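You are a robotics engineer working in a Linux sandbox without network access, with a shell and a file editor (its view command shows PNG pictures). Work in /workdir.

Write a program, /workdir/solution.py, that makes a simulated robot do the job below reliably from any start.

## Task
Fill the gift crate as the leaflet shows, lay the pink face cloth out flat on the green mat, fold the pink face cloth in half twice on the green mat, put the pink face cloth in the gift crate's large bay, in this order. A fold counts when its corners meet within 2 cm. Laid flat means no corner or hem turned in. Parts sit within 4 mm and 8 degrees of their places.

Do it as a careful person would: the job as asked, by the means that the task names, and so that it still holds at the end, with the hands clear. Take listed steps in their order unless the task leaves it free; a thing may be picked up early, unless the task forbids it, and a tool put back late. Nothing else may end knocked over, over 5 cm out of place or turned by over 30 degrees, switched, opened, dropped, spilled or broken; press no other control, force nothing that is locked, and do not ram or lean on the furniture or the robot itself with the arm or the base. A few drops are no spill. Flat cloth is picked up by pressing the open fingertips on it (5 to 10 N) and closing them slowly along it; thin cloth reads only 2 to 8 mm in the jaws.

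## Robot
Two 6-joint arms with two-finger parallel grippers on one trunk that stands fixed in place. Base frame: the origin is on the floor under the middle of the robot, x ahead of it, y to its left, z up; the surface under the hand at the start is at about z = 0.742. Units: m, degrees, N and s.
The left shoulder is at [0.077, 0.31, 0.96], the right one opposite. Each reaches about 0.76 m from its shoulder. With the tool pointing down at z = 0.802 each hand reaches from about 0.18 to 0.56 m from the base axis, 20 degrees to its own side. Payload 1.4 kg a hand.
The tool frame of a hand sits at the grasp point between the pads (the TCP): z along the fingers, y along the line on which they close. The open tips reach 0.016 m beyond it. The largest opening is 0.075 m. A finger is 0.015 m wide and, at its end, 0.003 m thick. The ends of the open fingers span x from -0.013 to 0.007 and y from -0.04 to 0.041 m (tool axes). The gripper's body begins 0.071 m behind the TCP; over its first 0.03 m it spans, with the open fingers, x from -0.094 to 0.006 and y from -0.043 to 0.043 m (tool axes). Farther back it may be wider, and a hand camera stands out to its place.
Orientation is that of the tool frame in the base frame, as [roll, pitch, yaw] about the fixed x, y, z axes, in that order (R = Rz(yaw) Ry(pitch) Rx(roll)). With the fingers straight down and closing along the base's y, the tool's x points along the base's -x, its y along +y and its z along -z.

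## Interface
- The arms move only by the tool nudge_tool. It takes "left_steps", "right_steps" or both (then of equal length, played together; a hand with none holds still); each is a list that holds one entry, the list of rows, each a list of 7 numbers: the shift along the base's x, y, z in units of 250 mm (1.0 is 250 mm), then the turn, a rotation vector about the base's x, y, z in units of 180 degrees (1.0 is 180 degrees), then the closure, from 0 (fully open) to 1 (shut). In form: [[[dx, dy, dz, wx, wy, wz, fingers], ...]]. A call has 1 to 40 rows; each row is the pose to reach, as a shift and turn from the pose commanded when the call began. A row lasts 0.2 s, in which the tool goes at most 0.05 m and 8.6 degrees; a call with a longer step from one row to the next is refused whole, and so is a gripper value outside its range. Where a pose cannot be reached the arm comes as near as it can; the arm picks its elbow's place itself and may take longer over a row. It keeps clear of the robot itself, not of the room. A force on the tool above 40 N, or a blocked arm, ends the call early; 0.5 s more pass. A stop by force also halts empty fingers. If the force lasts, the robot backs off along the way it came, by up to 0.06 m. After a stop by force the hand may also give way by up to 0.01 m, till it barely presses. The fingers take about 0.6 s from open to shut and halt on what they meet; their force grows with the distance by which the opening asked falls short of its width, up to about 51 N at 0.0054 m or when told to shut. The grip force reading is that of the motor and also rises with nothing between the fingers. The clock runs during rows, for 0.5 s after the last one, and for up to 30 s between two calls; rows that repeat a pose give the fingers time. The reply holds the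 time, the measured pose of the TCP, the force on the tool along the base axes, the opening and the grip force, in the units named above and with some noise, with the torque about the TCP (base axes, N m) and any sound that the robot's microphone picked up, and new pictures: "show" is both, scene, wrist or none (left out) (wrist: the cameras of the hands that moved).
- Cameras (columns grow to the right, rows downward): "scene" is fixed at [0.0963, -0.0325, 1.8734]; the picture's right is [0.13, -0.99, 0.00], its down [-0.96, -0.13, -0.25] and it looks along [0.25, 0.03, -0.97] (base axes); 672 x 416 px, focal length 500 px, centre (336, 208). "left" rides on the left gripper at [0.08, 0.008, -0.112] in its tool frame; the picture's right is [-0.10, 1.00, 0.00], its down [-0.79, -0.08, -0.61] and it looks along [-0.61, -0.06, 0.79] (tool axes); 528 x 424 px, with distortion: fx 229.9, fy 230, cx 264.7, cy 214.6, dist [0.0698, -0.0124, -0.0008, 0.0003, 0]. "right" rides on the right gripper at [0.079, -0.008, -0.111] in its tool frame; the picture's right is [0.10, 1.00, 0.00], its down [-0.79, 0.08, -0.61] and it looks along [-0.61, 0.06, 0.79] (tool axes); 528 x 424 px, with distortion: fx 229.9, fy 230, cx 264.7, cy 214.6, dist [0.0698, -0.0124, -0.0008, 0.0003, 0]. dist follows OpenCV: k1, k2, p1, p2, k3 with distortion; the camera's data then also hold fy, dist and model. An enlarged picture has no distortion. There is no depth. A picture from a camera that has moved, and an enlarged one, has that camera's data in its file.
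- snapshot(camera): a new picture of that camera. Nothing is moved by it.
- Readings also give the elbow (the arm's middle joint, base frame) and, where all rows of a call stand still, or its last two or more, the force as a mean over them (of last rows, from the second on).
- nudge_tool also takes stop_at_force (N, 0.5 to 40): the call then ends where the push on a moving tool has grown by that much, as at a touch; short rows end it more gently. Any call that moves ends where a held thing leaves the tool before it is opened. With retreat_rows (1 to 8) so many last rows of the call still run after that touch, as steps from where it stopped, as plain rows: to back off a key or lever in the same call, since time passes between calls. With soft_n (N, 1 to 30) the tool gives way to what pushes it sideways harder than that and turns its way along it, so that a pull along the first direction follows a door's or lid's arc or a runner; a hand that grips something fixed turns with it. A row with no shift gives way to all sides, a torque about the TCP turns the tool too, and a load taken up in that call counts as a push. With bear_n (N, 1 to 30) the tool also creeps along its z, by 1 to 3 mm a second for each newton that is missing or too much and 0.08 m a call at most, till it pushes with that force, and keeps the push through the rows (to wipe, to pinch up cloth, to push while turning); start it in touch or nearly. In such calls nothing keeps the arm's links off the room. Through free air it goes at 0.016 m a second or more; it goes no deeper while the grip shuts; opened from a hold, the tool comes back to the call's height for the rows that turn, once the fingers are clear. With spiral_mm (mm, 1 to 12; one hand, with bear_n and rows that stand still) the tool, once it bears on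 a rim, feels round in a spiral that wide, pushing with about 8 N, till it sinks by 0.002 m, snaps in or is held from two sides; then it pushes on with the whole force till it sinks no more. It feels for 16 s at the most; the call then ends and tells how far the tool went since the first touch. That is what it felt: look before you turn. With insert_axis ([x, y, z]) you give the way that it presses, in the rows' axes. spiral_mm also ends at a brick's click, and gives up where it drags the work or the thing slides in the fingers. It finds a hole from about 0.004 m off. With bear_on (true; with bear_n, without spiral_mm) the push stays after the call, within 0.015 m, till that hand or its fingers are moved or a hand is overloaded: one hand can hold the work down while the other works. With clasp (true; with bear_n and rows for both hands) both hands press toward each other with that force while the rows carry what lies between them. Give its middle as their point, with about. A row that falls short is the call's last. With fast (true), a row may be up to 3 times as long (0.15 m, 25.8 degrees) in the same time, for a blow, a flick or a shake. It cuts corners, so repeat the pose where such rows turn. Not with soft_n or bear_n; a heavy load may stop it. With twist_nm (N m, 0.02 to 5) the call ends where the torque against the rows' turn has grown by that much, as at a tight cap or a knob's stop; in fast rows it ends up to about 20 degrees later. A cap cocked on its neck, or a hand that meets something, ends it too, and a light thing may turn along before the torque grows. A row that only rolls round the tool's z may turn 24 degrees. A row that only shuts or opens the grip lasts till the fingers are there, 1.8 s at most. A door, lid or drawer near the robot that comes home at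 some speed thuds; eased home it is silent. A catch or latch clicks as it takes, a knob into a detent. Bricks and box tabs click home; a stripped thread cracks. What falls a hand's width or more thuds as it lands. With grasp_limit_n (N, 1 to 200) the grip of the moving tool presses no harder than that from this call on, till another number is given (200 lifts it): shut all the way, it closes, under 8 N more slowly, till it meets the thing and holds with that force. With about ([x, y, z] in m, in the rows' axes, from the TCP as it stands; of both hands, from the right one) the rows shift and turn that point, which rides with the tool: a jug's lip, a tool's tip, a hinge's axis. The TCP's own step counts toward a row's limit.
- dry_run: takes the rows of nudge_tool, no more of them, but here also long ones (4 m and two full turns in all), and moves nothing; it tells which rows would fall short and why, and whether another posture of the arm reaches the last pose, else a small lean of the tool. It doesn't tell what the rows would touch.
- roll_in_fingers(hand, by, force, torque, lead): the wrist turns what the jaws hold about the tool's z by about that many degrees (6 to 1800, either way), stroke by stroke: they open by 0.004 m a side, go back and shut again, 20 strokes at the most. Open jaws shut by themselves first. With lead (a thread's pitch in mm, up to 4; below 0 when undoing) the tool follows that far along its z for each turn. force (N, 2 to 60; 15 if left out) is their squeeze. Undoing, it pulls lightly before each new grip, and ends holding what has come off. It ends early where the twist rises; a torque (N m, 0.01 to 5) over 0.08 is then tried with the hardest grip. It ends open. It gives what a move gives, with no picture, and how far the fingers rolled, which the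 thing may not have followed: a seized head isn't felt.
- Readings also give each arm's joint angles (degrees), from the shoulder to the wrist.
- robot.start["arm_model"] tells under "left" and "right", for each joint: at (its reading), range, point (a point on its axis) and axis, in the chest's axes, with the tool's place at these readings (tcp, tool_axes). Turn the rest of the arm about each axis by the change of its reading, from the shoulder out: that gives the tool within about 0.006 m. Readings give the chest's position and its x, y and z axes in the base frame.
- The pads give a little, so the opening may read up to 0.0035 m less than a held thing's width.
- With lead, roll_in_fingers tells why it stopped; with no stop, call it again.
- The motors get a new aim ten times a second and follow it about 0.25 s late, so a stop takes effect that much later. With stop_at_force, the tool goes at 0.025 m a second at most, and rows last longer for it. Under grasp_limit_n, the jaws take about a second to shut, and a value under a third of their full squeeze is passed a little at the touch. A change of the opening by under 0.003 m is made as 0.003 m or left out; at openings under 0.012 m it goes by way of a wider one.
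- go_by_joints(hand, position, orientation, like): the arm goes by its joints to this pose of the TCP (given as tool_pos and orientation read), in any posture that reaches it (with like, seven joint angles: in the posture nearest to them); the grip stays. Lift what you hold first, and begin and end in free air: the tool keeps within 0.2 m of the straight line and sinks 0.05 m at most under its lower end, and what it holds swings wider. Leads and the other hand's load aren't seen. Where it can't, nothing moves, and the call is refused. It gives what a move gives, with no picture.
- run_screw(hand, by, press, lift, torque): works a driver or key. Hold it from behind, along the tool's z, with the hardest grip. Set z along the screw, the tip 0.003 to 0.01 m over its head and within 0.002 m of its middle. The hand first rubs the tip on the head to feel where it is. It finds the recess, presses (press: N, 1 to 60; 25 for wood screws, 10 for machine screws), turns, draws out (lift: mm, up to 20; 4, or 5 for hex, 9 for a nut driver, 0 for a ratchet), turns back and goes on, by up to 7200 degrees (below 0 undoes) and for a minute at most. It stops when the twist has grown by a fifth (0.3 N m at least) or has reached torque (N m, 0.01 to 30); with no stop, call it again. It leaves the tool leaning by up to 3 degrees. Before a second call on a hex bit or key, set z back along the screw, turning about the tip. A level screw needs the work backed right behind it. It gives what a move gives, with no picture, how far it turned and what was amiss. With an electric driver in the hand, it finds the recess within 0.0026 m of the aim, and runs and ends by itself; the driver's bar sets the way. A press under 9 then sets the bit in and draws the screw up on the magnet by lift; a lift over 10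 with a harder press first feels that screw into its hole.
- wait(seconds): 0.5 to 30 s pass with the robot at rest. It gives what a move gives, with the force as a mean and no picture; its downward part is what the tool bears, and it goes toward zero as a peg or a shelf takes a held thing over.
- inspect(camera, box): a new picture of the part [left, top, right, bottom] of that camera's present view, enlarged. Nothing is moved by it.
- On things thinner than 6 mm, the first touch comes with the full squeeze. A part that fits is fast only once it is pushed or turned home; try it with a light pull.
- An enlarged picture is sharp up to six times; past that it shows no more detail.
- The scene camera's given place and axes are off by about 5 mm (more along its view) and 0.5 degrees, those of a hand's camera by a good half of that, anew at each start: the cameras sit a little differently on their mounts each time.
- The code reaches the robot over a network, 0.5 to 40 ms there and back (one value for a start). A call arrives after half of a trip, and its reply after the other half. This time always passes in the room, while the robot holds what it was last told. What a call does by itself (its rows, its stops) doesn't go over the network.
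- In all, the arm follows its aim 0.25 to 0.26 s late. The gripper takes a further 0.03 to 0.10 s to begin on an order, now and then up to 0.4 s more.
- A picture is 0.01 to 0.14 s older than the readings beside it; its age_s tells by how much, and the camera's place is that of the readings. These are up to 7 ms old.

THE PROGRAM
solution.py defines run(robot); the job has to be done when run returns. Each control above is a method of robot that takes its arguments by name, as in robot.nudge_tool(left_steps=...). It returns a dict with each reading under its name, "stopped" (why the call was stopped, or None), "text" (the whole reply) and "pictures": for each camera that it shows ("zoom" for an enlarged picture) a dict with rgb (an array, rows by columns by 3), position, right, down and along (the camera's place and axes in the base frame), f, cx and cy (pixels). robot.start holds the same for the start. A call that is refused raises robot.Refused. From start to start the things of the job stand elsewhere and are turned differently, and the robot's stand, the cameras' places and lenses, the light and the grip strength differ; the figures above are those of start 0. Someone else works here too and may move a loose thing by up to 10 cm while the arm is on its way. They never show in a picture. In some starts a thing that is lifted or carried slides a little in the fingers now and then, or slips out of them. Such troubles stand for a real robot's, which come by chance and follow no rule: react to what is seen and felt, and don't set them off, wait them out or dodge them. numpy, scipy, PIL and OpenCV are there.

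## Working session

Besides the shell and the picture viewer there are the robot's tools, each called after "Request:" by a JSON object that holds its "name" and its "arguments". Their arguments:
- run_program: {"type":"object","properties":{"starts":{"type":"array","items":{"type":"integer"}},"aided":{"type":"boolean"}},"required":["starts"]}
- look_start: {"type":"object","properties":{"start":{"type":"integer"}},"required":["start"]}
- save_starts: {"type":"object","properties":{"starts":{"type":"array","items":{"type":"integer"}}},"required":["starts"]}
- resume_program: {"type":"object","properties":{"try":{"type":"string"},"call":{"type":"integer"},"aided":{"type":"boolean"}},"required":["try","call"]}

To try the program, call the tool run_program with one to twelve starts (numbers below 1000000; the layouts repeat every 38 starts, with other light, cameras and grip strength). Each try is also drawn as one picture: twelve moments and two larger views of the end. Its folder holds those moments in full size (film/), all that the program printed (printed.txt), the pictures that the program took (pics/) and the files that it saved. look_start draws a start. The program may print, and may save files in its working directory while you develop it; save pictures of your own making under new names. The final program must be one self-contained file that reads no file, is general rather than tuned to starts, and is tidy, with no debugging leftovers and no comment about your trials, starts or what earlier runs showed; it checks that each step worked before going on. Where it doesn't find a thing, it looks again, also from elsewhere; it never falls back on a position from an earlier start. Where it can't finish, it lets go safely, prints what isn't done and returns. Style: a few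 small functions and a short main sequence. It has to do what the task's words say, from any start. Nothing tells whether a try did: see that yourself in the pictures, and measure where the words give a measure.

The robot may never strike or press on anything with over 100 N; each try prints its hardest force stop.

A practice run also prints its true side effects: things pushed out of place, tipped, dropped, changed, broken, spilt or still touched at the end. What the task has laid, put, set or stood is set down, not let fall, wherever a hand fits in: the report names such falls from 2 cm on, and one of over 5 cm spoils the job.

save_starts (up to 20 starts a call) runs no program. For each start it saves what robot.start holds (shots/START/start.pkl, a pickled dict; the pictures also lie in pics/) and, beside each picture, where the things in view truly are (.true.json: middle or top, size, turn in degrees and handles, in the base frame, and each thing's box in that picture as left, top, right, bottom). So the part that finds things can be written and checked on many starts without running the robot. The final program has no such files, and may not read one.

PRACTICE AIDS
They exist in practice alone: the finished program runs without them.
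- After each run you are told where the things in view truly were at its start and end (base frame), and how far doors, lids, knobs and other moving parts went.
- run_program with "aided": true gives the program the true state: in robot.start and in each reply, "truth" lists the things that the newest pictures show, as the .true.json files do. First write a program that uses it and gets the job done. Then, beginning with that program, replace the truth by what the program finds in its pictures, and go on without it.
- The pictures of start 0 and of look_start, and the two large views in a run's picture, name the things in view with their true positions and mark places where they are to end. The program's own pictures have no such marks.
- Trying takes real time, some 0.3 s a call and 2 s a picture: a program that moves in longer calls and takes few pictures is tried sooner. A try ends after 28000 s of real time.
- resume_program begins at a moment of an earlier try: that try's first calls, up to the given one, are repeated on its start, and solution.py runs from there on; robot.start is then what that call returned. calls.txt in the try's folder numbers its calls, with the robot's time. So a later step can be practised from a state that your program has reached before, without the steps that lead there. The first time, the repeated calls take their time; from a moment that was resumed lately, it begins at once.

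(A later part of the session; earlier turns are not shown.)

Request:
{"name": "run_program", "arguments": {"starts": [0,1,3,5,6,11,12,14,15,19,20,21], "aided": true}}

```text
start 0: the program ran to its end; ended at 315 s after 179 calls; force stops 0; side effects: none; picture: runs/042_start0/film.png
truly, at the start (base frame, m): soap dish middle [0.269, 0.167, 0.751], turned 171.0 degrees; round soap middle [0.556, 0.173, 0.752], turned 39.0 degrees; bath oil vial middle [0.459, 0.24, 0.776], turned 99.0 degrees; salt jar middle [0.592, 0.296, 0.773], turned -76.0 degrees; pink face cloth middle [0.452, -0.106, 0.763], its own corners [[0.458, -0.034, 0.746], [0.4, -0.115, 0.745], [0.478, -0.242, 0.745], [0.531, -0.034, 0.746]], 34% lying open; green mat top [0.433, -0.075, 0.742], turned 90.0 degrees; gift crate's large bay top [0.452, -0.4, 0.745], turned 90.0 degrees; yellow cap middle [0.312, 0.391, 0.753], turned -90.0 degrees; green cap middle [0.353, 0.391, 0.753], turned -90.0 degrees; pink cap middle [0.312, 0.35, 0.753], turned -90.0 degrees; yellow cap middle [0.353, 0.35, 0.753], turned -90.0 degrees; pink cap middle [0.394, 0.391, 0.753], turned -90.0 degrees; green cap middle [0.312, 0.309, 0.753], turned -90.0 degrees; cap tray middle [0.353, 0.35, 0.744], turned -90.0 degrees; green cap middle [0.394, 0.35, 0.753], turned -90.0 degrees; yellow cap middle [0.353, 0.309, 0.753], turned -90.0 degrees
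truly, at the end (base frame, m): soap dish middle [0.269, 0.167, 0.751], turned 171.0 degrees; round soap middle [0.556, 0.173, 0.752], turned 39.0 degrees; bath oil vial middle [0.459, 0.24, 0.776], turned 99.0 degrees; salt jar middle [0.592, 0.296, 0.773], turned -76.0 degrees; pink face cloth middle [0.436, -0.415, 0.758], its own corners [[0.39, -0.458, 0.772], [0.366, -0.49, 0.748], [0.383, -0.491, 0.767], [0.394, -0.482, 0.768]], 29% lying open; green mat top [0.433, -0.075, 0.742], turned 90.0 degrees; gift crate's large bay top [0.452, -0.4, 0.745], turned 90.0 degrees; gift crate middle [0.408, -0.4, 0.756], turned -90.0 degrees; lavender soap middle [0.368, -0.595, 0.752], turned -86.0 degrees; charcoal soap middle [0.478, -0.6, 0.752], turned -95.0 degrees; yellow cap middle [0.312, 0.391, 0.753], turned -90.0 degrees; green cap middle [0.353, 0.391, 0.753], turned -90.0 degrees; mint lip balm middle [0.372, 0.704, 0.776], turned -40.0 degrees; pink cap middle [0.312, 0.35, 0.753], turned -90.0 degrees; brown soap box left side middle [0.416, -0.709, 0.741], turned to 0.0 degrees (shut 90.0, open 0.0); pink cap middle [0.394, 0.391, 0.753], turned -90.0 degrees
truly, parts that move: brown soap box left front ear turns from 90 (shut) to 0 (open) degrees: 0 at the start, 0 to 0 on the way, 0 at the end; brown soap box left side turns from 90 (shut) to 0 (open) degrees: 0 at the start, 0 to 0 on the way, 0 at the end; brown soap box inner wall turns from 90 (shut) to 0 (open) degrees: 0 at the start, 0 to 0 on the way, 0 at the end; brown soap box wall top turns from 90 (shut) to 0 (open) degrees: 0 at the start, 0 to 0 on the way, 0 at the end; brown soap box front wall turns from 90 (shut) to 0 (open) degrees: -0 at the start, -0 to -0 on the way, -0 at the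 end; brown soap box left back ear turns from 90 (shut) to 0 (open) degrees: 0 at the start, 0 to 0 on the way, 0 at the end

start 1: the program ran to its end; ended at 724 s after 327 calls; force stops 8, the hardest at 58 N; side effects: none; picture: runs/042_start1/film.png
truly, at the start (base frame, m): soap dish middle [0.284, 0.406, 0.751], turned 164.0 degrees; round soap middle [0.631, 0.337, 0.752], turned 53.0 degrees; bath oil vial middle [0.45, 0.37, 0.776], turned 106.0 degrees; salt jar middle [0.522, 0.416, 0.773], turned -43.0 degrees; pink face cloth middle [0.4, 0.176, 0.764], its own corners [[0.397, 0.252, 0.748], [0.355, 0.16, 0.745], [0.445, 0.049, 0.745], [0.462, 0.257, 0.747]], 32% lying open; green mat top [0.383, 0.125, 0.742], turned 90.0 degrees; gift crate's large bay top [0.402, -0.2, 0.745], turned 90.0 degrees; pink cap middle [0.344, 0.509, 0.753], turned -90.0 degrees; yellow cap middle [0.303, 0.509, 0.753], turned -90.0 degrees; green cap middle [0.262, 0.509, 0.753], turned -90.0 degrees; gift crate middle [0.358, -0.2, 0.756], turned -90.0 degrees; display sign middle [0.458, 0.55, 0.78], turned -90.0 degrees; green cap middle [0.344, 0.55, 0.753], turned -90.0 degrees; yellow cap middle [0.303, 0.55, 0.753], turned -90.0 degrees; cap tray middle [0.303, 0.55, 0.744], turned -90.0 degrees; pink cap middle [0.262, 0.55, 0.753], turned -90.0 degrees
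truly, at the end (base frame, m): soap dish middle [0.284, 0.406, 0.751], turned 164.0 degrees; round soap middle [0.631, 0.337, 0.752], turned 53.0 degrees; bath oil vial middle [0.45, 0.37, 0.776], turned 106.0 degrees; salt jar middle [0.522, 0.416, 0.773], turned -43.0 degrees; pink face cloth middle [0.422, 0.099, 0.748], its own corners [[0.31, 0.242, 0.746], [0.288, -0.021, 0.745], [0.538, -0.044, 0.749], [0.428, 0.189, 0.74]], 81% lying open; green mat top [0.383, 0.125, 0.742], turned 90.0 degrees; gift crate's large bay top [0.402, -0.2, 0.745], turned 90.0 degrees; gift crate middle [0.358, -0.2, 0.756], turned -90.0 degrees; pink cap middle [0.344, 0.509, 0.753], turned -90.0 degrees; yellow cap middle [0.303, 0.509, 0.753], turned -90.0 degrees; green cap middle [0.344, 0.55, 0.753], turned -90.0 degrees; yellow cap middle [0.303, 0.55, 0.753], turned -90.0 degrees; cap tray middle [0.303, 0.55, 0.744], turned -90.0 degrees; display sign middle [0.458, 0.55, 0.78], turned -90.0 degrees; sign rest middle [0.458, 0.55, 0.749], turned -90.0 degrees; pink cap middle [0.344, 0.591, 0.753], turned -90.0 degrees
truly, parts that move: brown soap box inner wall turns from 90 (shut) to 0 (open) degrees: 0 at the start, 0 to 0 on the way, 0 at the end; brown soap box left side turns from 90 (shut) to 0 (open) degrees: 0 at the start, 0 to 0 on the way, 0 at the end; brown soap box left back ear turns from 90 (shut) to 0 (open) degrees: 0 at the start, 0 to 0 on the way, 0 at the end; brown soap box right side turns from 90 (shut) to 0 (open) degrees: 0 at the start, 0 to 0 on the way, 0 at the end; brown soap box back wall turns from 90 (shut) to 0 (open) degrees: -0 at the start, -0 to -0 on the way, -0 at the end; brown soap box left lid wing turns from 90 (shut)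 to 0 (open) degrees: 0 at the start, 0 to 0 on the way, 0 at the end; brown soap box right back ear turns from 90 (shut) to 0 (open) degrees: 0 at the start, 0 to 0 on the way, 0 at the end; brown soap box lid turns from 90 (shut) to 0 (open) degrees: 0 at the start, 0 to 0 on the way, 0 at the end

start 3: the program ran to its end; ended at 324 s after 176 calls; force stops 0; side effects: none; picture: runs/042_start3/film.png
truly, at the start (base frame, m): soap dish middle [0.263, 0.154, 0.751], turned -5.0 degrees; round soap middle [0.446, 0.151, 0.752], turned 48.0 degrees; bath oil vial middle [0.353, 0.114, 0.776], turned -79.0 degrees; salt jar middle [0.586, 0.176, 0.773], turned 41.0 degrees; pink face cloth middle [0.406, -0.139, 0.762], its own corners [[0.391, -0.064, 0.746], [0.354, -0.16, 0.745], [0.461, -0.267, 0.745], [0.47, -0.051, 0.746]], 35% lying open; green mat top [0.383, -0.125, 0.742], turned 90.0 degrees; gift crate's large bay top [0.402, -0.45, 0.745], turned 90.0 degrees; green cap middle [0.303, 0.341, 0.753], turned -90.0 degrees; yellow cap middle [0.262, 0.341, 0.753], turned -90.0 degrees; pink cap middle [0.344, 0.341, 0.753], turned -90.0 degrees; yellow cap middle [0.303, 0.3, 0.753], turned -90.0 degrees; pink cap middle [0.262, 0.3, 0.753], turned -90.0 degrees; green cap middle [0.344, 0.3, 0.753], turned -90.0 degrees; cap tray middle [0.303, 0.3, 0.744], turned -90.0 degrees; lip balm display middle [0.413, 0.5, 0.782], turned -90.0 degrees; yellow cap middle [0.303, 0.259, 0.753], turned -90.0 degrees
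truly, at the end (base frame, m): soap dish middle [0.263, 0.154, 0.751], turned -5.0 degrees; round soap middle [0.446, 0.151, 0.752], turned 48.0 degrees; bath oil vial middle [0.353, 0.114, 0.776], turned -79.0 degrees; salt jar middle [0.586, 0.176, 0.773], turned 41.0 degrees; pink face cloth middle [0.386, -0.468, 0.763], its own corners [[0.34, -0.504, 0.793], [0.324, -0.543, 0.776], [0.33, -0.513, 0.778], [0.343, -0.517, 0.786]], 27% lying open; green mat top [0.383, -0.125, 0.742], turned 90.0 degrees; gift crate's large bay top [0.402, -0.45, 0.745], turned 90.0 degrees; gift crate middle [0.358, -0.45, 0.756], turned -90.0 degrees; lavender soap middle [0.318, -0.645, 0.752], turned -86.0 degrees; charcoal soap middle [0.428, -0.65, 0.752], turned -95.0 degrees; mint lip balm middle [0.322, 0.654, 0.776], turned -40.0 degrees; rose lip balm middle [0.368, 0.654, 0.776], turned -40.0 degrees; honey lip balm middle [0.322, 0.7, 0.776], turned -90.0 degrees; lip balm display middle [0.413, 0.5, 0.782], turned -90.0 degrees; brown soap box left side middle [0.366, -0.759, 0.741], turned to 0.0 degrees (shut 90.0, open 0.0); honey lip balm middle [0.414, 0.654, 0.776], turned 10.0 degrees
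truly, parts that move: brown soap box left front ear turns from 90 (shut) to 0 (open) degrees: 0 at the start, 0 to 0 on the way, 0 at the end; brown soap box left side turns from 90 (shut) to 0 (open) degrees: 0 at the start, 0 to 0 on the way, 0 at the end; brown soap box left back ear turns from 90 (shut) to 0 (open) degrees: 0 at the start, 0 to 0 on the way, 0 at the end; brown soap box inner wall turns from 90 (shut) to 0 (open) degrees: 0 at the start, 0 to 0 on the way, 0 at the end; brown soap box wall top turns from 90 (shut) to 0 (open) degrees: 0 at the start, 0 to 0 on the way, 0 at the end; brown soap box front wall turns from 90 (shut) to 0 (open) degrees: -0 at the start, -0 to -0 on the way, -0 at the end

start 5: the program ran to its end; ended at 334 s after 195 calls; force stops 0; side effects: none; picture: runs/042_start5/film.png
truly, at the start (base frame, m): soap dish middle [0.307, 0.153, 0.753], turned -20.0 degrees; round soap middle [0.422, 0.217, 0.752], turned 49.0 degrees; bath oil vial middle [0.338, 0.242, 0.776], turned 86.0 degrees; salt jar middle [0.566, 0.221, 0.773], turned 124.0 degrees; pink face cloth middle [0.436, -0.08, 0.763], its own corners [[0.425, -0.007, 0.746], [0.382, -0.103, 0.745], [0.491, -0.207, 0.745], [0.482, 0.011, 0.747]], 34% lying open; green mat top [0.433, -0.075, 0.742], turned 90.0 degrees; gift crate's large bay top [0.452, -0.4, 0.745], turned 90.0 degrees; green cap middle [0.311, 0.309, 0.753], turned -90.0 degrees; yellow cap middle [0.353, 0.309, 0.753], turned -90.0 degrees; pink cap middle [0.394, 0.309, 0.753], turned -90.0 degrees; pink cap middle [0.311, 0.35, 0.753], turned -90.0 degrees; yellow cap middle [0.353, 0.35, 0.753], turned -90.0 degrees; green cap middle [0.394, 0.35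, 0.753], turned -90.0 degrees; cap tray middle [0.353, 0.35, 0.744], turned -90.0 degrees; yellow cap middle [0.311, 0.392, 0.753], turned -90.0 degrees; green cap middle [0.353, 0.392, 0.753], turned -90.0 degrees
truly, at the end (base frame, m): soap dish middle [0.307, 0.153, 0.753], turned -20.0 degrees; round soap middle [0.422, 0.217, 0.752], turned 49.0 degrees; bath oil vial middle [0.338, 0.242, 0.776], turned 86.0 degrees; salt jar middle [0.566, 0.221, 0.773], turned 124.0 degrees; pink face cloth middle [0.44, -0.419, 0.768], its own corners [[0.382, -0.425, 0.804], [0.418, -0.495, 0.777], [0.392, -0.448, 0.802], [0.386, -0.44, 0.805]], 21% lying open; green mat top [0.433, -0.075, 0.742], turned 90.0 degrees; gift crate's large bay top [0.452, -0.4, 0.745], turned 90.0 degrees; gift crate middle [0.408, -0.4, 0.756], turned -90.0 degrees; lavender soap middle [0.368, -0.595, 0.752], turned -86.0 degrees; charcoal soap middle [0.478, -0.6, 0.752], turned -95.0 degrees; yellow cap middle [0.311, 0.392, 0.753], turned -90.0 degrees; green cap middle [0.353, 0.392, 0.753], turned -90.0 degrees; pink cap middle [0.311, 0.35, 0.753], turned -90.0 degrees; pink cap middle [0.394, 0.392, 0.753], turned -90.0 degrees; yellow cap middle [0.353, 0.35, 0.753], turned -90.0 degrees; lip balm display middle [0.463, 0.55, 0.782], turned -90.0 degrees
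truly, parts that move: brown soap box left front ear turns from 90 (shut) to 0 (open) degrees: 0 at the start, 0 to 0 on the way, 0 at the end; brown soap box left side turns from 90 (shut) to 0 (open) degrees: 0 at the start, 0 to 0 on the way, 0 at the end; brown soap box inner wall turns from 90 (shut) to 0 (open) degrees: 0 at the start, 0 to 0 on the way, 0 at the end; brown soap box front wall turns from 90 (shut) to 0 (open) degrees: -0 at the start, -0 to -0 on the way, -0 at the end; brown soap box left back ear turns from 90 (shut) to 0 (open) degrees: 0 at the start, 0 to 0 on the way, 0 at the end; brown soap box wall top turns from 90 (shut) to 0 (open) degrees: 0 at the start, 0 to 0 on the way, 0 at the end

start 6: the program ran to its end; ended at 398 s after 213 calls; force stops 0; side effects: none; picture: runs/042_start6/film.png
truly, at the start (base frame, m): soap dish middle [0.278, 0.391, 0.751], turned 120.0 degrees; round soap middle [0.375, 0.4, 0.752], turned -64.0 degrees; bath oil vial middle [0.546, 0.437, 0.776], turned -114.0 degrees; salt jar middle [0.454, 0.386, 0.773], turned 95.0 degrees; pink face cloth middle [0.415, 0.166, 0.763], its own corners [[0.432, 0.231, 0.748], [0.364, 0.167, 0.745], [0.438, 0.024, 0.745], [0.468, 0.24, 0.746]], 34% lying open; green mat top [0.383, 0.125, 0.742], turned 90.0 degrees; gift crate's large bay top [0.402, -0.2, 0.745], turned 90.0 degrees; green cap middle [0.262, 0.509, 0.753], turned -90.0 degrees; pink cap middle [0.262, 0.55, 0.753], turned -90.0 degrees; yellow cap middle [0.262, 0.591, 0.753], turned -90.0 degrees; yellow cap middle [0.303, 0.509, 0.753], turned -90.0 degrees; yellow cap middle [0.303, 0.55, 0.753], turned -90.0 degrees; green cap middle [0.303, 0.591, 0.753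], turned -90.0 degrees; cap tray middle [0.303, 0.55, 0.744], turned -90.0 degrees; pink cap middle [0.344, 0.509, 0.753], turned -90.0 degrees; green cap middle [0.344, 0.55, 0.753], turned -90.0 degrees
truly, at the end (base frame, m): soap dish middle [0.278, 0.391, 0.751], turned 120.0 degrees; round soap middle [0.375, 0.4, 0.752], turned -64.0 degrees; bath oil vial middle [0.546, 0.437, 0.776], turned -114.0 degrees; salt jar middle [0.454, 0.386, 0.773], turned 95.0 degrees; pink face cloth middle [0.386, -0.213, 0.76], its own corners [[0.34, -0.242, 0.794], [0.324, -0.291, 0.749], [0.32, -0.271, 0.773], [0.345, -0.261, 0.788]], 29% lying open; green mat top [0.383, 0.125, 0.742], turned 90.0 degrees; gift crate's large bay top [0.402, -0.2, 0.745], turned 90.0 degrees; gift crate middle [0.358, -0.2, 0.756], turned -90.0 degrees; lavender soap middle [0.318, -0.395, 0.752], turned -86.0 degrees; charcoal soap middle [0.428, -0.4, 0.752], turned -95.0 degrees; pink cap middle [0.262, 0.55, 0.753], turned -90.0 degrees; green cap middle [0.262, 0.509, 0.753], turned -90.0 degrees; yellow cap middle [0.262, 0.591, 0.753], turned -90.0 degrees; yellow cap middle [0.303, 0.55, 0.753], turned -90.0 degrees; yellow cap middle [0.303, 0.509, 0.753], turned -90.0 degrees; green cap middle [0.303, 0.591, 0.753], turned -90.0 degrees
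truly, parts that move: brown soap box wall top turns from 90 (shut) to 0 (open) degrees: 0 at the start, 0 to 0 on the way, 0 at the end; brown soap box inner wall turns from 90 (shut) to 0 (open) degrees: 0 at the start, 0 to 0 on the way, 0 at the end; brown soap box front wall turns from 90 (shut) to 0 (open) degrees: -0 at the start, -0 to -0 on the way, -0 at the end; brown soap box left back ear turns from 90 (shut) to 0 (open) degrees: 0 at the start, 0 to 0 on the way, 0 at the end; brown soap box left side turns from 90 (shut) to 0 (open) degrees: 0 at the start, 0 to 0 on the way, 0 at the end; brown soap box right side turns from 90 (shut) to 0 (open) degrees: 0 at the start, 0 to 0 on the way, 0 at the end; brown soap box back wall turns from 90 (shut) to 0 (open) degrees: -0 at the start, -0 to -0 on the way, -0 at the end; brown soap box left lid wing turns from 90 (shut) to 0 (open) degrees: 0 at the start, 0 to 0 on the way, 0 at the end

start 11: the program ran to its end; ended at 333 s after 195 calls; force stops 0; side effects: none; picture: runs/042_start11/film.png
truly, at the start (base frame, m): soap dish middle [0.631, 0.273, 0.751], turned 56.0 degrees; round soap middle [0.284, 0.191, 0.752], turned -61.0 degrees; bath oil vial middle [0.533, 0.142, 0.776], turned -20.0 degrees; salt jar middle [0.451, 0.182, 0.773], turned 38.0 degrees; pink face cloth middle [0.409, -0.062, 0.761], its own corners [[0.38, 0.018, 0.751], [0.351, -0.087, 0.745], [0.477, -0.186, 0.745], [0.448, 0.028, 0.749]], 36% lying open; green mat top [0.383, -0.075, 0.742], turned 90.0 degrees; gift crate's large bay top [0.402, -0.4, 0.745], turned 90.0 degrees; yellow cap middle [0.262, 0.391, 0.753], turned -90.0 degrees; green cap middle [0.303, 0.391, 0.753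], turned -90.0 degrees; pink cap middle [0.344, 0.391, 0.753], turned -90.0 degrees; pink cap middle [0.262, 0.35, 0.753], turned -90.0 degrees; yellow cap middle [0.303, 0.35, 0.753], turned -90.0 degrees; green cap middle [0.344, 0.35, 0.753], turned -90.0 degrees; cap tray middle [0.303, 0.35, 0.744], turned -90.0 degrees; gift crate middle [0.358, -0.4, 0.756], turned -90.0 degrees; green cap middle [0.262, 0.309, 0.753], turned -90.0 degrees
truly, at the end (base frame, m): soap dish middle [0.631, 0.273, 0.751], turned 56.0 degrees; round soap middle [0.284, 0.191, 0.752], turned -61.0 degrees; bath oil vial middle [0.533, 0.142, 0.776], turned -20.0 degrees; salt jar middle [0.451, 0.182, 0.773], turned 38.0 degrees; pink face cloth middle [0.391, -0.42, 0.766], its own corners [[0.334, -0.429, 0.79], [0.371, -0.492, 0.774], [0.354, -0.46, 0.787], [0.348, -0.45, 0.791]], 24% lying open; green mat top [0.383, -0.075, 0.742], turned 90.0 degrees; gift crate's large bay top [0.402, -0.4, 0.745], turned 90.0 degrees; gift crate middle [0.358, -0.4, 0.756], turned -90.0 degrees; lavender soap middle [0.318, -0.595, 0.752], turned -86.0 degrees; charcoal soap middle [0.428, -0.6, 0.752], turned -95.0 degrees; yellow cap middle [0.262, 0.391, 0.753], turned -90.0 degrees; green cap middle [0.303, 0.391, 0.753], turned -90.0 degrees; mint lip balm middle [0.322, 0.704, 0.776], turned -40.0 degrees; lip balm display middle [0.413, 0.55, 0.782], turned -90.0 degrees; pink cap middle [0.344, 0.391, 0.753], turned -90.0 degrees; pink cap middle [0.262, 0.35, 0.753], turned -90.0 degrees
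truly, parts that move: brown soap box left front ear turns from 90 (shut) to 0 (open) degrees: 0 at the start, 0 to 0 on the way, 0 at the end; brown soap box left side turns from 90 (shut) to 0 (open) degrees: 0 at the start, 0 to 0 on the way, 0 at the end; brown soap box inner wall turns from 90 (shut) to 0 (open) degrees: 0 at the start, 0 to 0 on the way, 0 at the end; brown soap box left back ear turns from 90 (shut) to 0 (open) degrees: 0 at the start, 0 to 0 on the way, 0 at the end; brown soap box front wall turns from 90 (shut) to 0 (open) degrees: -0 at the start, -0 to -0 on the way, -0 at the end; brown soap box left lid wing turns from 90 (shut) to 0 (open) degrees: 0 at the start, 0 to 0 on the way, 0 at the end; brown soap box back wall turns from 90 (shut) to 0 (open) degrees: -0 at the start, -0 to -0 on the way, -0 at the end; brown soap box wall top turns from 90 (shut) to 0 (open) degrees: 0 at the start, 0 to 0 on the way, 0 at the end

start 12: the program ran to its end; ended at 483 s after 282 calls; force stops 0; side effects: none; picture: runs/042_start12/film.png
truly, at the start (base frame, m): soap dish middle [0.275, 0.247, 0.751], turned 21.0 degrees; round soap middle [0.651, 0.205, 0.752], turned -38.0 degrees; bath oil vial middle [0.527, 0.211, 0.776], turned 121.0 degrees; salt jar middle [0.371, 0.213, 0.773], turned -171.0 degrees; pink face cloth middle [0.367, 0.005, 0.763], its own corners [[0.371, 0.071, 0.745], [0.311, -0.004, 0.745], [0.387, -0.14, 0.745], [0.417, 0.079, 0.745]], 35% lying open; green mat top [0.383, -0.025, 0.742], turned 90.0 degrees; gift crate's large bay top [0.402, -0.35, 0.745], turned 90.0 degrees; yellow cap middle [0.262, 0.441, 0.753], turned -90.0 degrees; green cap middle [0.303, 0.441,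 0.753], turned -90.0 degrees; pink cap middle [0.262, 0.4, 0.753], turned -90.0 degrees; yellow cap middle [0.303, 0.4, 0.753], turned -90.0 degrees; pink cap middle [0.344, 0.441, 0.753], turned -90.0 degrees; green cap middle [0.262, 0.359, 0.753], turned -90.0 degrees; green cap middle [0.344, 0.4, 0.753], turned -90.0 degrees; cap tray middle [0.303, 0.4, 0.744], turned -90.0 degrees; yellow cap middle [0.303, 0.359, 0.753], turned -90.0 degrees
truly, at the end (base frame, m): soap dish middle [0.275, 0.247, 0.751], turned 21.0 degrees; round soap middle [0.651, 0.205, 0.752], turned -38.0 degrees; bath oil vial middle [0.527, 0.211, 0.776], turned 121.0 degrees; salt jar middle [0.371, 0.213, 0.773], turned -171.0 degrees; pink face cloth middle [0.372, -0.37, 0.768], its own corners [[0.328, -0.358, 0.8], [0.318, -0.394, 0.788], [0.313, -0.4, 0.791], [0.33, -0.378, 0.802]], 22% lying open; green mat top [0.383, -0.025, 0.742], turned 90.0 degrees; gift crate's large bay top [0.402, -0.35, 0.745], turned 90.0 degrees; gift crate middle [0.358, -0.35, 0.756], turned -90.0 degrees; lavender soap middle [0.318, -0.545, 0.752], turned -86.0 degrees; charcoal soap middle [0.428, -0.55, 0.752], turned -95.0 degrees; yellow cap middle [0.262, 0.441, 0.753], turned -90.0 degrees; green cap middle [0.303, 0.441, 0.753], turned -90.0 degrees; pink cap middle [0.262, 0.4, 0.753], turned -90.0 degrees; yellow cap middle [0.303, 0.4, 0.753], turned -90.0 degrees; pink cap middle [0.344, 0.441, 0.753], turned -90.0 degrees; green cap middle [0.262, 0.359, 0.753], turned -90.0 degrees
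truly, parts that move: brown soap box left front ear turns from 90 (shut) to 0 (open) degrees: 0 at the start, 0 to 0 on the way, 0 at the end; brown soap box left side turns from 90 (shut) to 0 (open) degrees: 0 at the start, 0 to 0 on the way, 0 at the end; brown soap box left back ear turns from 90 (shut) to 0 (open) degrees: 0 at the start, 0 to 0 on the way, 0 at the end; brown soap box back wall turns from 90 (shut) to 0 (open) degrees: -0 at the start, -0 to -0 on the way, -0 at the end; brown soap box left lid wing turns from 90 (shut) to 0 (open) degrees: 0 at the start, 0 to 0 on the way, 0 at the end; brown soap box inner wall turns from 90 (shut) to 0 (open) degrees: 0 at the start, 0 to 0 on the way, 0 at the end; brown soap box wall top turns from 90 (shut) to 0 (open) degrees: 0 at the start, 0 to 0 on the way, 0 at the end; brown soap box front wall turns from 90 (shut) to 0 (open) degrees: -0 at the start, -0 to -0 on the way, -0 at the end

start 14: the program ran to its end; ended at 304 s after 176 calls; force stops 0; side effects: none; picture: runs/042_start14/film.png
truly, at the start (base frame, m): soap dish middle [0.356, 0.192, 0.753], turned -3.0 degrees; round soap middle [0.636, 0.268, 0.752], turned -169.0 degrees; bath oil vial middle [0.466, 0.24, 0.776], turned -80.0 degrees; salt jar middle [0.329, 0.283, 0.773], turned -90.0 degrees; pink face cloth middle [0.448, 0.005, 0.763], its own corners [[0.437, 0.08, 0.748], [0.395, -0.017, 0.745], [0.501, -0.124, 0.745], [0.498, 0.094, 0.747]], 34% lying open; green mat top [0.433, -0.025, 0.742], turned 90.0 degrees; gift crate's large bay top [0.452, -0.35, 0.745], turned 90.0 degrees; yellow cap middle [0.353, 0.359, 0.753], turned -90.0 degrees; pink cap middle [0.394, 0.359, 0.753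], turned -90.0 degrees; green cap middle [0.312, 0.359, 0.753], turned -90.0 degrees; yellow cap middle [0.353, 0.4, 0.753], turned -90.0 degrees; green cap middle [0.394, 0.4, 0.753], turned -90.0 degrees; pink cap middle [0.312, 0.4, 0.753], turned -90.0 degrees; cap tray middle [0.353, 0.4, 0.744], turned -90.0 degrees; gift crate middle [0.408, -0.35, 0.756], turned -90.0 degrees; display sign middle [0.508, 0.4, 0.78], turned -90.0 degrees
truly, at the end (base frame, m): soap dish middle [0.356, 0.192, 0.753], turned -3.0 degrees; round soap middle [0.636, 0.268, 0.752], turned -169.0 degrees; bath oil vial middle [0.466, 0.24, 0.776], turned -80.0 degrees; salt jar middle [0.329, 0.283, 0.773], turned -90.0 degrees; pink face cloth middle [0.435, -0.361, 0.759], its own corners [[0.403, -0.401, 0.786], [0.372, -0.441, 0.769], [0.379, -0.434, 0.772], [0.406, -0.418, 0.782]], 30% lying open; green mat top [0.433, -0.025, 0.742], turned 90.0 degrees; gift crate's large bay top [0.452, -0.35, 0.745], turned 90.0 degrees; gift crate middle [0.408, -0.35, 0.756], turned -90.0 degrees; lavender soap middle [0.368, -0.545, 0.752], turned -86.0 degrees; charcoal soap middle [0.478, -0.55, 0.752], turned -95.0 degrees; yellow cap middle [0.312, 0.441, 0.753], turned -90.0 degrees; green cap middle [0.353, 0.441, 0.753], turned -90.0 degrees; pink cap middle [0.312, 0.4, 0.753], turned -90.0 degrees; yellow cap middle [0.353, 0.4, 0.753], turned -90.0 degrees; pink cap middle [0.394, 0.441, 0.753], turned -90.0 degrees; green cap middle [0.312, 0.359, 0.753], turned -90.0 degrees
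truly, parts that move: brown soap box left front ear turns from 90 (shut) to 0 (open) degrees: 0 at the start, 0 to 0 on the way, 0 at the end; brown soap box left side turns from 90 (shut) to 0 (open) degrees: 0 at the start, 0 to 0 on the way, 0 at the end; brown soap box inner wall turns from 90 (shut) to 0 (open) degrees: 0 at the start, 0 to 0 on the way, 0 at the end; brown soap box wall top turns from 90 (shut) to 0 (open) degrees: 0 at the start, 0 to 0 on the way, 0 at the end; brown soap box front wall turns from 90 (shut) to 0 (open) degrees: -0 at the start, -0 to -0 on the way, -0 at the end; brown soap box left back ear turns from 90 (shut) to 0 (open) degrees: 0 at the start, 0 to 0 on the way, 0 at the end; brown soap box back wall turns from 90 (shut) to 0 (open) degrees: -0 at the start, -0 to -0 on the way, -0 at the end

start 15: the program ran to its end; ended at 318 s after 178 calls; force stops 0; side effects: none; picture: runs/042_start15/film.png
truly, at the start (base frame, m): soap dish middle [0.303, 0.295, 0.753], turned -50.0 degrees; round soap middle [0.63, 0.281, 0.752], turned 58.0 degrees; bath oil vial middle [0.394, 0.346, 0.776], turned 132.0 degrees; salt jar middle [0.499, 0.351, 0.773], turned -148.0 degrees; pink face cloth middle [0.447, 0.076, 0.764], its own corners [[0.449, 0.148, 0.748], [0.397, 0.065, 0.745], [0.476, -0.056, 0.745], [0.519, 0.15, 0.747]], 32% lying open; green mat top [0.383, 0.075, 0.742], turned 90.0 degrees; gift crate's large bay top [0.402, -0.25, 0.745], turned 90.0 degrees; pink cap middle [0.261, 0.5, 0.753], turned -90.0 degrees; yellow cap middle [0.261, 0.542, 0.753], turned -90.0 degrees; green cap middle [0.261, 0.459, 0.753], turned -90.0 degrees; yellow cap middle [0.303, 0.5, 0.753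], turned -90.0 degrees; green cap middle [0.303, 0.542, 0.753], turned -90.0 degrees; yellow cap middle [0.303, 0.459, 0.753], turned -90.0 degrees; cap tray middle [0.303, 0.5, 0.744], turned -90.0 degrees; green cap middle [0.344, 0.5, 0.753], turned -90.0 degrees; pink cap middle [0.344, 0.542, 0.753], turned -90.0 degrees
truly, at the end (base frame, m): soap dish middle [0.303, 0.295, 0.753], turned -50.0 degrees; round soap middle [0.63, 0.281, 0.752], turned 58.0 degrees; bath oil vial middle [0.394, 0.346, 0.776], turned 132.0 degrees; salt jar middle [0.499, 0.351, 0.773], turned -148.0 degrees; pink face cloth middle [0.39, -0.266, 0.763], its own corners [[0.35, -0.278, 0.8], [0.335, -0.299, 0.786], [0.329, -0.311, 0.79], [0.348, -0.293, 0.805]], 25% lying open; green mat top [0.383, 0.075, 0.742], turned 90.0 degrees; gift crate's large bay top [0.402, -0.25, 0.745], turned 90.0 degrees; gift crate middle [0.358, -0.25, 0.756], turned -90.0 degrees; lavender soap middle [0.318, -0.445, 0.752], turned -86.0 degrees; charcoal soap middle [0.428, -0.45, 0.752], turned -95.0 degrees; yellow cap middle [0.261, 0.542, 0.753], turned -90.0 degrees; pink cap middle [0.261, 0.5, 0.753], turned -90.0 degrees; green cap middle [0.303, 0.542, 0.753], turned -90.0 degrees; yellow cap middle [0.303, 0.5, 0.753], turned -90.0 degrees; green cap middle [0.261, 0.459, 0.753], turned -90.0 degrees; yellow cap middle [0.303, 0.459, 0.753], turned -90.0 degrees
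truly, parts that move: brown soap box left front ear turns from 90 (shut) to 0 (open) degrees: 0 at the start, 0 to 0 on the way, 0 at the end; brown soap box inner wall turns from 90 (shut) to 0 (open) degrees: 0 at the start, 0 to 0 on the way, 0 at the end; brown soap box wall top turns from 90 (shut) to 0 (open) degrees: 0 at the start, 0 to 0 on the way, 0 at the end; brown soap box front wall turns from 90 (shut) to 0 (open) degrees: -0 at the start, -0 to -0 on the way, -0 at the end; brown soap box left side turns from 90 (shut) to 0 (open) degrees: 0 at the start, 0 to 0 on the way, 0 at the end; brown soap box left back ear turns from 90 (shut) to 0 (open) degrees: 0 at the start, 0 to 0 on the way, 0 at the end

start 19: the program ran to its end; ended at 466 s after 253 calls; force stops 0; side effects: none; picture: runs/042_start19/film.png
truly, at the start (base frame, m): soap dish middle [0.288, 0.101, 0.753], turned -29.0 degrees; round soap middle [0.477, 0.146, 0.752], turned 31.0 degrees; bath oil vial middle [0.378, 0.13, 0.776], turned 152.0 degrees; salt jar middle [0.308, 0.19, 0.773], turned 4.0 degrees; pink face cloth middle [0.447, -0.162, 0.762], its own corners [[0.442, -0.089, 0.745], [0.39, -0.164, 0.745], [0.485, -0.302, 0.745], [0.504, -0.086, 0.747]], 36% lying open; gift crate's large bay top [0.452, -0.45, 0.745], turned 90.0 degrees; yellow cap middle [0.312, 0.341, 0.753], turned -90.0 degrees; green cap middle [0.353, 0.341, 0.753], turned -90.0 degrees; pink cap middle [0.312, 0.3, 0.753], turned -90.0 degrees; pink cap middle [0.394, 0.341, 0.753], turned -90.0 degrees; yellow cap middle [0.353, 0.3, 0.753], turned -90.0 degrees; cap tray middle [0.353, 0.3, 0.744], turned -90.0 degrees; green cap middle [0.394, 0.3, 0.753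], turned -90.0 degrees; green cap middle [0.312, 0.259, 0.753], turned -90.0 degrees; yellow cap middle [0.353, 0.259, 0.753], turned -90.0 degrees; pink cap middle [0.394, 0.259, 0.753], turned -90.0 degrees
truly, at the end (base frame, m): soap dish middle [0.288, 0.101, 0.753], turned -29.0 degrees; round soap middle [0.477, 0.146, 0.752], turned 31.0 degrees; bath oil vial middle [0.378, 0.13, 0.776], turned 152.0 degrees; salt jar middle [0.308, 0.19, 0.773], turned 4.0 degrees; pink face cloth middle [0.43, -0.465, 0.766], its own corners [[0.369, -0.481, 0.8], [0.381, -0.483, 0.788], [0.387, -0.477, 0.789], [0.397, -0.51, 0.78]], 21% lying open; green mat top [0.433, -0.125, 0.742], turned 90.0 degrees; gift crate middle [0.408, -0.45, 0.756], turned -90.0 degrees; lavender soap middle [0.368, -0.645, 0.752], turned -86.0 degrees; charcoal soap middle [0.478, -0.65, 0.752], turned -95.0 degrees; mint lip balm middle [0.372, 0.654, 0.776], turned -40.0 degrees; brown soap box left side middle [0.416, -0.759, 0.741], turned to 0.0 degrees (shut 90.0, open 0.0); yellow cap middle [0.312, 0.341, 0.753], turned -90.0 degrees; honey lip balm middle [0.372, 0.7, 0.776], turned -90.0 degrees; rose lip balm middle [0.418, 0.654, 0.776], turned -40.0 degrees; brown soap box left back ear middle [0.509, -0.759, 0.741], turned to 0.0 degrees (shut 90.0, open 0.0); green cap middle [0.353, 0.341, 0.753], turned -90.0 degrees
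truly, parts that move: brown soap box left front ear turns from 90 (shut) to 0 (open) degrees: 0 at the start, 0 to 0 on the way, 0 at the end; brown soap box left side turns from 90 (shut) to 0 (open) degrees: 0 at the start, 0 to 0 on the way, 0 at the end; brown soap box inner wall turns from 90 (shut) to 0 (open) degrees: 0 at the start, 0 to 0 on the way, 0 at the end; brown soap box front wall turns from 90 (shut) to 0 (open) degrees: -0 at the start, -0 to -0 on the way, -0 at the end; brown soap box left back ear turns from 90 (shut) to 0 (open) degrees: 0 at the start, 0 to 0 on the way, 0 at the end; brown soap box wall top turns from 90 (shut) to 0 (open) degrees: 0 at the start, 0 to 0 on the way, 0 at the end

start 20: the program ran to its end; ended at 318 s after 179 calls; force stops 0; side effects: none; picture: runs/042_start20/film.png
truly, at the start (base frame, m): soap dish middle [0.332, 0.189, 0.751], turned -79.0 degrees; round soap middle [0.437, 0.189, 0.752], turned -175.0 degrees; bath oil vial middle [0.592, 0.229, 0.776], turned 95.0 degrees; salt jar middle [0.545, 0.151, 0.773], turned 49.0 degrees; pink face cloth middle [0.429, -0.063, 0.762], its own corners [[0.452, 0.008, 0.748], [0.375, -0.048, 0.745], [0.429, -0.206, 0.745], [0.511, -0.005, 0.746]], 34% lying open; green mat top [0.433, -0.075, 0.742], turned 90.0 degrees; gift crate's large bay top [0.452, -0.4, 0.745], turned 90.0 degrees; yellow cap middle [0.312, 0.391, 0.753], turned -90.0 degrees; green cap middle [0.353, 0.391, 0.753], turned -90.0 degrees; pink cap middle [0.312, 0.35, 0.753], turned -90.0 degrees; yellow cap middle [0.353, 0.35, 0.753], turned -90.0 degrees; pink cap middle [0.394, 0.391, 0.753], turned -90.0 degrees; green cap middle [0.312, 0.309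, 0.753], turned -90.0 degrees; cap tray middle [0.353, 0.35, 0.744], turned -90.0 degrees; green cap middle [0.394, 0.35, 0.753], turned -90.0 degrees; gift crate middle [0.408, -0.4, 0.756], turned -90.0 degrees
truly, at the end (base frame, m): soap dish middle [0.332, 0.189, 0.751], turned -79.0 degrees; round soap middle [0.437, 0.189, 0.752], turned -175.0 degrees; bath oil vial middle [0.592, 0.229, 0.776], turned 95.0 degrees; salt jar middle [0.545, 0.151, 0.773], turned 49.0 degrees; pink face cloth middle [0.439, -0.406, 0.763], its own corners [[0.395, -0.421, 0.802], [0.387, -0.452, 0.783], [0.393, -0.456, 0.783], [0.395, -0.434, 0.804]], 25% lying open; green mat top [0.433, -0.075, 0.742], turned 90.0 degrees; gift crate's large bay top [0.452, -0.4, 0.745], turned 90.0 degrees; gift crate middle [0.408, -0.4, 0.756], turned -90.0 degrees; lavender soap middle [0.368, -0.595, 0.752], turned -86.0 degrees; charcoal soap middle [0.478, -0.6, 0.752], turned -95.0 degrees; yellow cap middle [0.312, 0.391, 0.753], turned -90.0 degrees; mint lip balm middle [0.372, 0.704, 0.776], turned -40.0 degrees; brown soap box left side middle [0.416, -0.709, 0.741], turned to 0.0 degrees (shut 90.0, open 0.0); green cap middle [0.353, 0.391, 0.753], turned -90.0 degrees; brown soap box left back ear middle [0.509, -0.709, 0.741], turned to 0.0 degrees (shut 90.0, open 0.0); pink cap middle [0.312, 0.35, 0.753], turned -90.0 degrees
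truly, parts that move: brown soap box left side turns from 90 (shut) to 0 (open) degrees: 0 at the start, 0 to 0 on the way, 0 at the end; brown soap box left front ear turns from 90 (shut) to 0 (open) degrees: 0 at the start, 0 to 0 on the way, 0 at the end; brown soap box front wall turns from 90 (shut) to 0 (open) degrees: -0 at the start, -0 to -0 on the way, -0 at the end; brown soap box left back ear turns from 90 (shut) to 0 (open) degrees: 0 at the start, 0 to 0 on the way, 0 at the end; brown soap box inner wall turns from 90 (shut) to 0 (open) degrees: 0 at the start, 0 to 0 on the way, 0 at the end; brown soap box wall top turns from 90 (shut) to 0 (open) degrees: 0 at the start, 0 to 0 on the way, 0 at the end

start 21: the program ran to its end; ended at 336 s after 192 calls; force stops 0; side effects: none; picture: runs/042_start21/film.png
truly, at the start (base frame, m): soap dish middle [0.247, 0.254, 0.751], turned 11.0 degrees; round soap middle [0.488, 0.189, 0.753], turned -148.0 degrees; bath oil vial middle [0.352, 0.283, 0.776], turned 62.0 degrees; salt jar middle [0.571, 0.205, 0.773], turned -29.0 degrees; pink face cloth middle [0.394, -0.014, 0.763], its own corners [[0.376, 0.065, 0.751], [0.339, -0.039, 0.745], [0.454, -0.139, 0.745], [0.441, 0.078, 0.747]], 35% lying open; green mat top [0.383, -0.025, 0.742], turned 90.0 degrees; gift crate's large bay top [0.402, -0.35, 0.745], turned 90.0 degrees; pink cap middle [0.344, 0.359, 0.753], turned -90.0 degrees; yellow cap middle [0.303, 0.359, 0.753], turned -90.0 degrees; green cap middle [0.262, 0.359, 0.753], turned -90.0 degrees; green cap middle [0.344, 0.4, 0.753], turned -90.0 degrees; yellow cap middle [0.303, 0.4, 0.753], turned -90.0 degrees; display sign middle [0.458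, 0.4, 0.78], turned -90.0 degrees; pink cap middle [0.262, 0.4, 0.753], turned -90.0 degrees; cap tray middle [0.303, 0.4, 0.744], turned -90.0 degrees; sign rest middle [0.458, 0.4, 0.749], turned -90.0 degrees
truly, at the end (base frame, m): soap dish middle [0.247, 0.254, 0.751], turned 11.0 degrees; round soap middle [0.488, 0.189, 0.753], turned -148.0 degrees; bath oil vial middle [0.352, 0.283, 0.776], turned 62.0 degrees; salt jar middle [0.571, 0.205, 0.773], turned -29.0 degrees; pink face cloth middle [0.372, -0.38, 0.769], its own corners [[0.338, -0.381, 0.813], [0.318, -0.401, 0.809], [0.318, -0.396, 0.814], [0.354, -0.392, 0.821]], 21% lying open; green mat top [0.383, -0.025, 0.742], turned 90.0 degrees; gift crate's large bay top [0.402, -0.35, 0.745], turned 90.0 degrees; gift crate middle [0.358, -0.35, 0.756], turned -90.0 degrees; lavender soap middle [0.318, -0.545, 0.752], turned -86.0 degrees; charcoal soap middle [0.428, -0.55, 0.752], turned -95.0 degrees; yellow cap middle [0.262, 0.441, 0.753], turned -90.0 degrees; green cap middle [0.303, 0.441, 0.753], turned -90.0 degrees; pink cap middle [0.262, 0.4, 0.753], turned -90.0 degrees; pink cap middle [0.344, 0.441, 0.753], turned -90.0 degrees; yellow cap middle [0.303, 0.4, 0.753], turned -90.0 degrees; cap tray middle [0.303, 0.4, 0.744], turned -90.0 degrees
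truly, parts that move: brown soap box left front ear turns from 90 (shut) to 0 (open) degrees: 0 at the start, 0 to 0 on the way, 0 at the end; brown soap box left side turns from 90 (shut) to 0 (open) degrees: 0 at the start, 0 to 0 on the way, 0 at the end; brown soap box inner wall turns from 90 (shut) to 0 (open) degrees: 0 at the start, 0 to 0 on the way, 0 at the end; brown soap box front wall turns from 90 (shut) to 0 (open) degrees: -0 at the start, -0 to -0 on the way, -0 at the end; brown soap box left back ear turns from 90 (shut) to 0 (open) degrees: 0 at the start, 0 to 0 on the way, 0 at the end; brown soap box back wall turns from 90 (shut) to 0 (open) degrees: -0 at the start, -0 to -0 on the way, -0 at the end; brown soap box left lid wing turns from 90 (shut) to 0 (open) degrees: 0 at the start, 0 to 0 on the way, 0 at the end; brown soap box lid turns from 90 (shut) to 0 (open) degrees: 0 at the start, 0 to 0 on the way, 0 at the end
```

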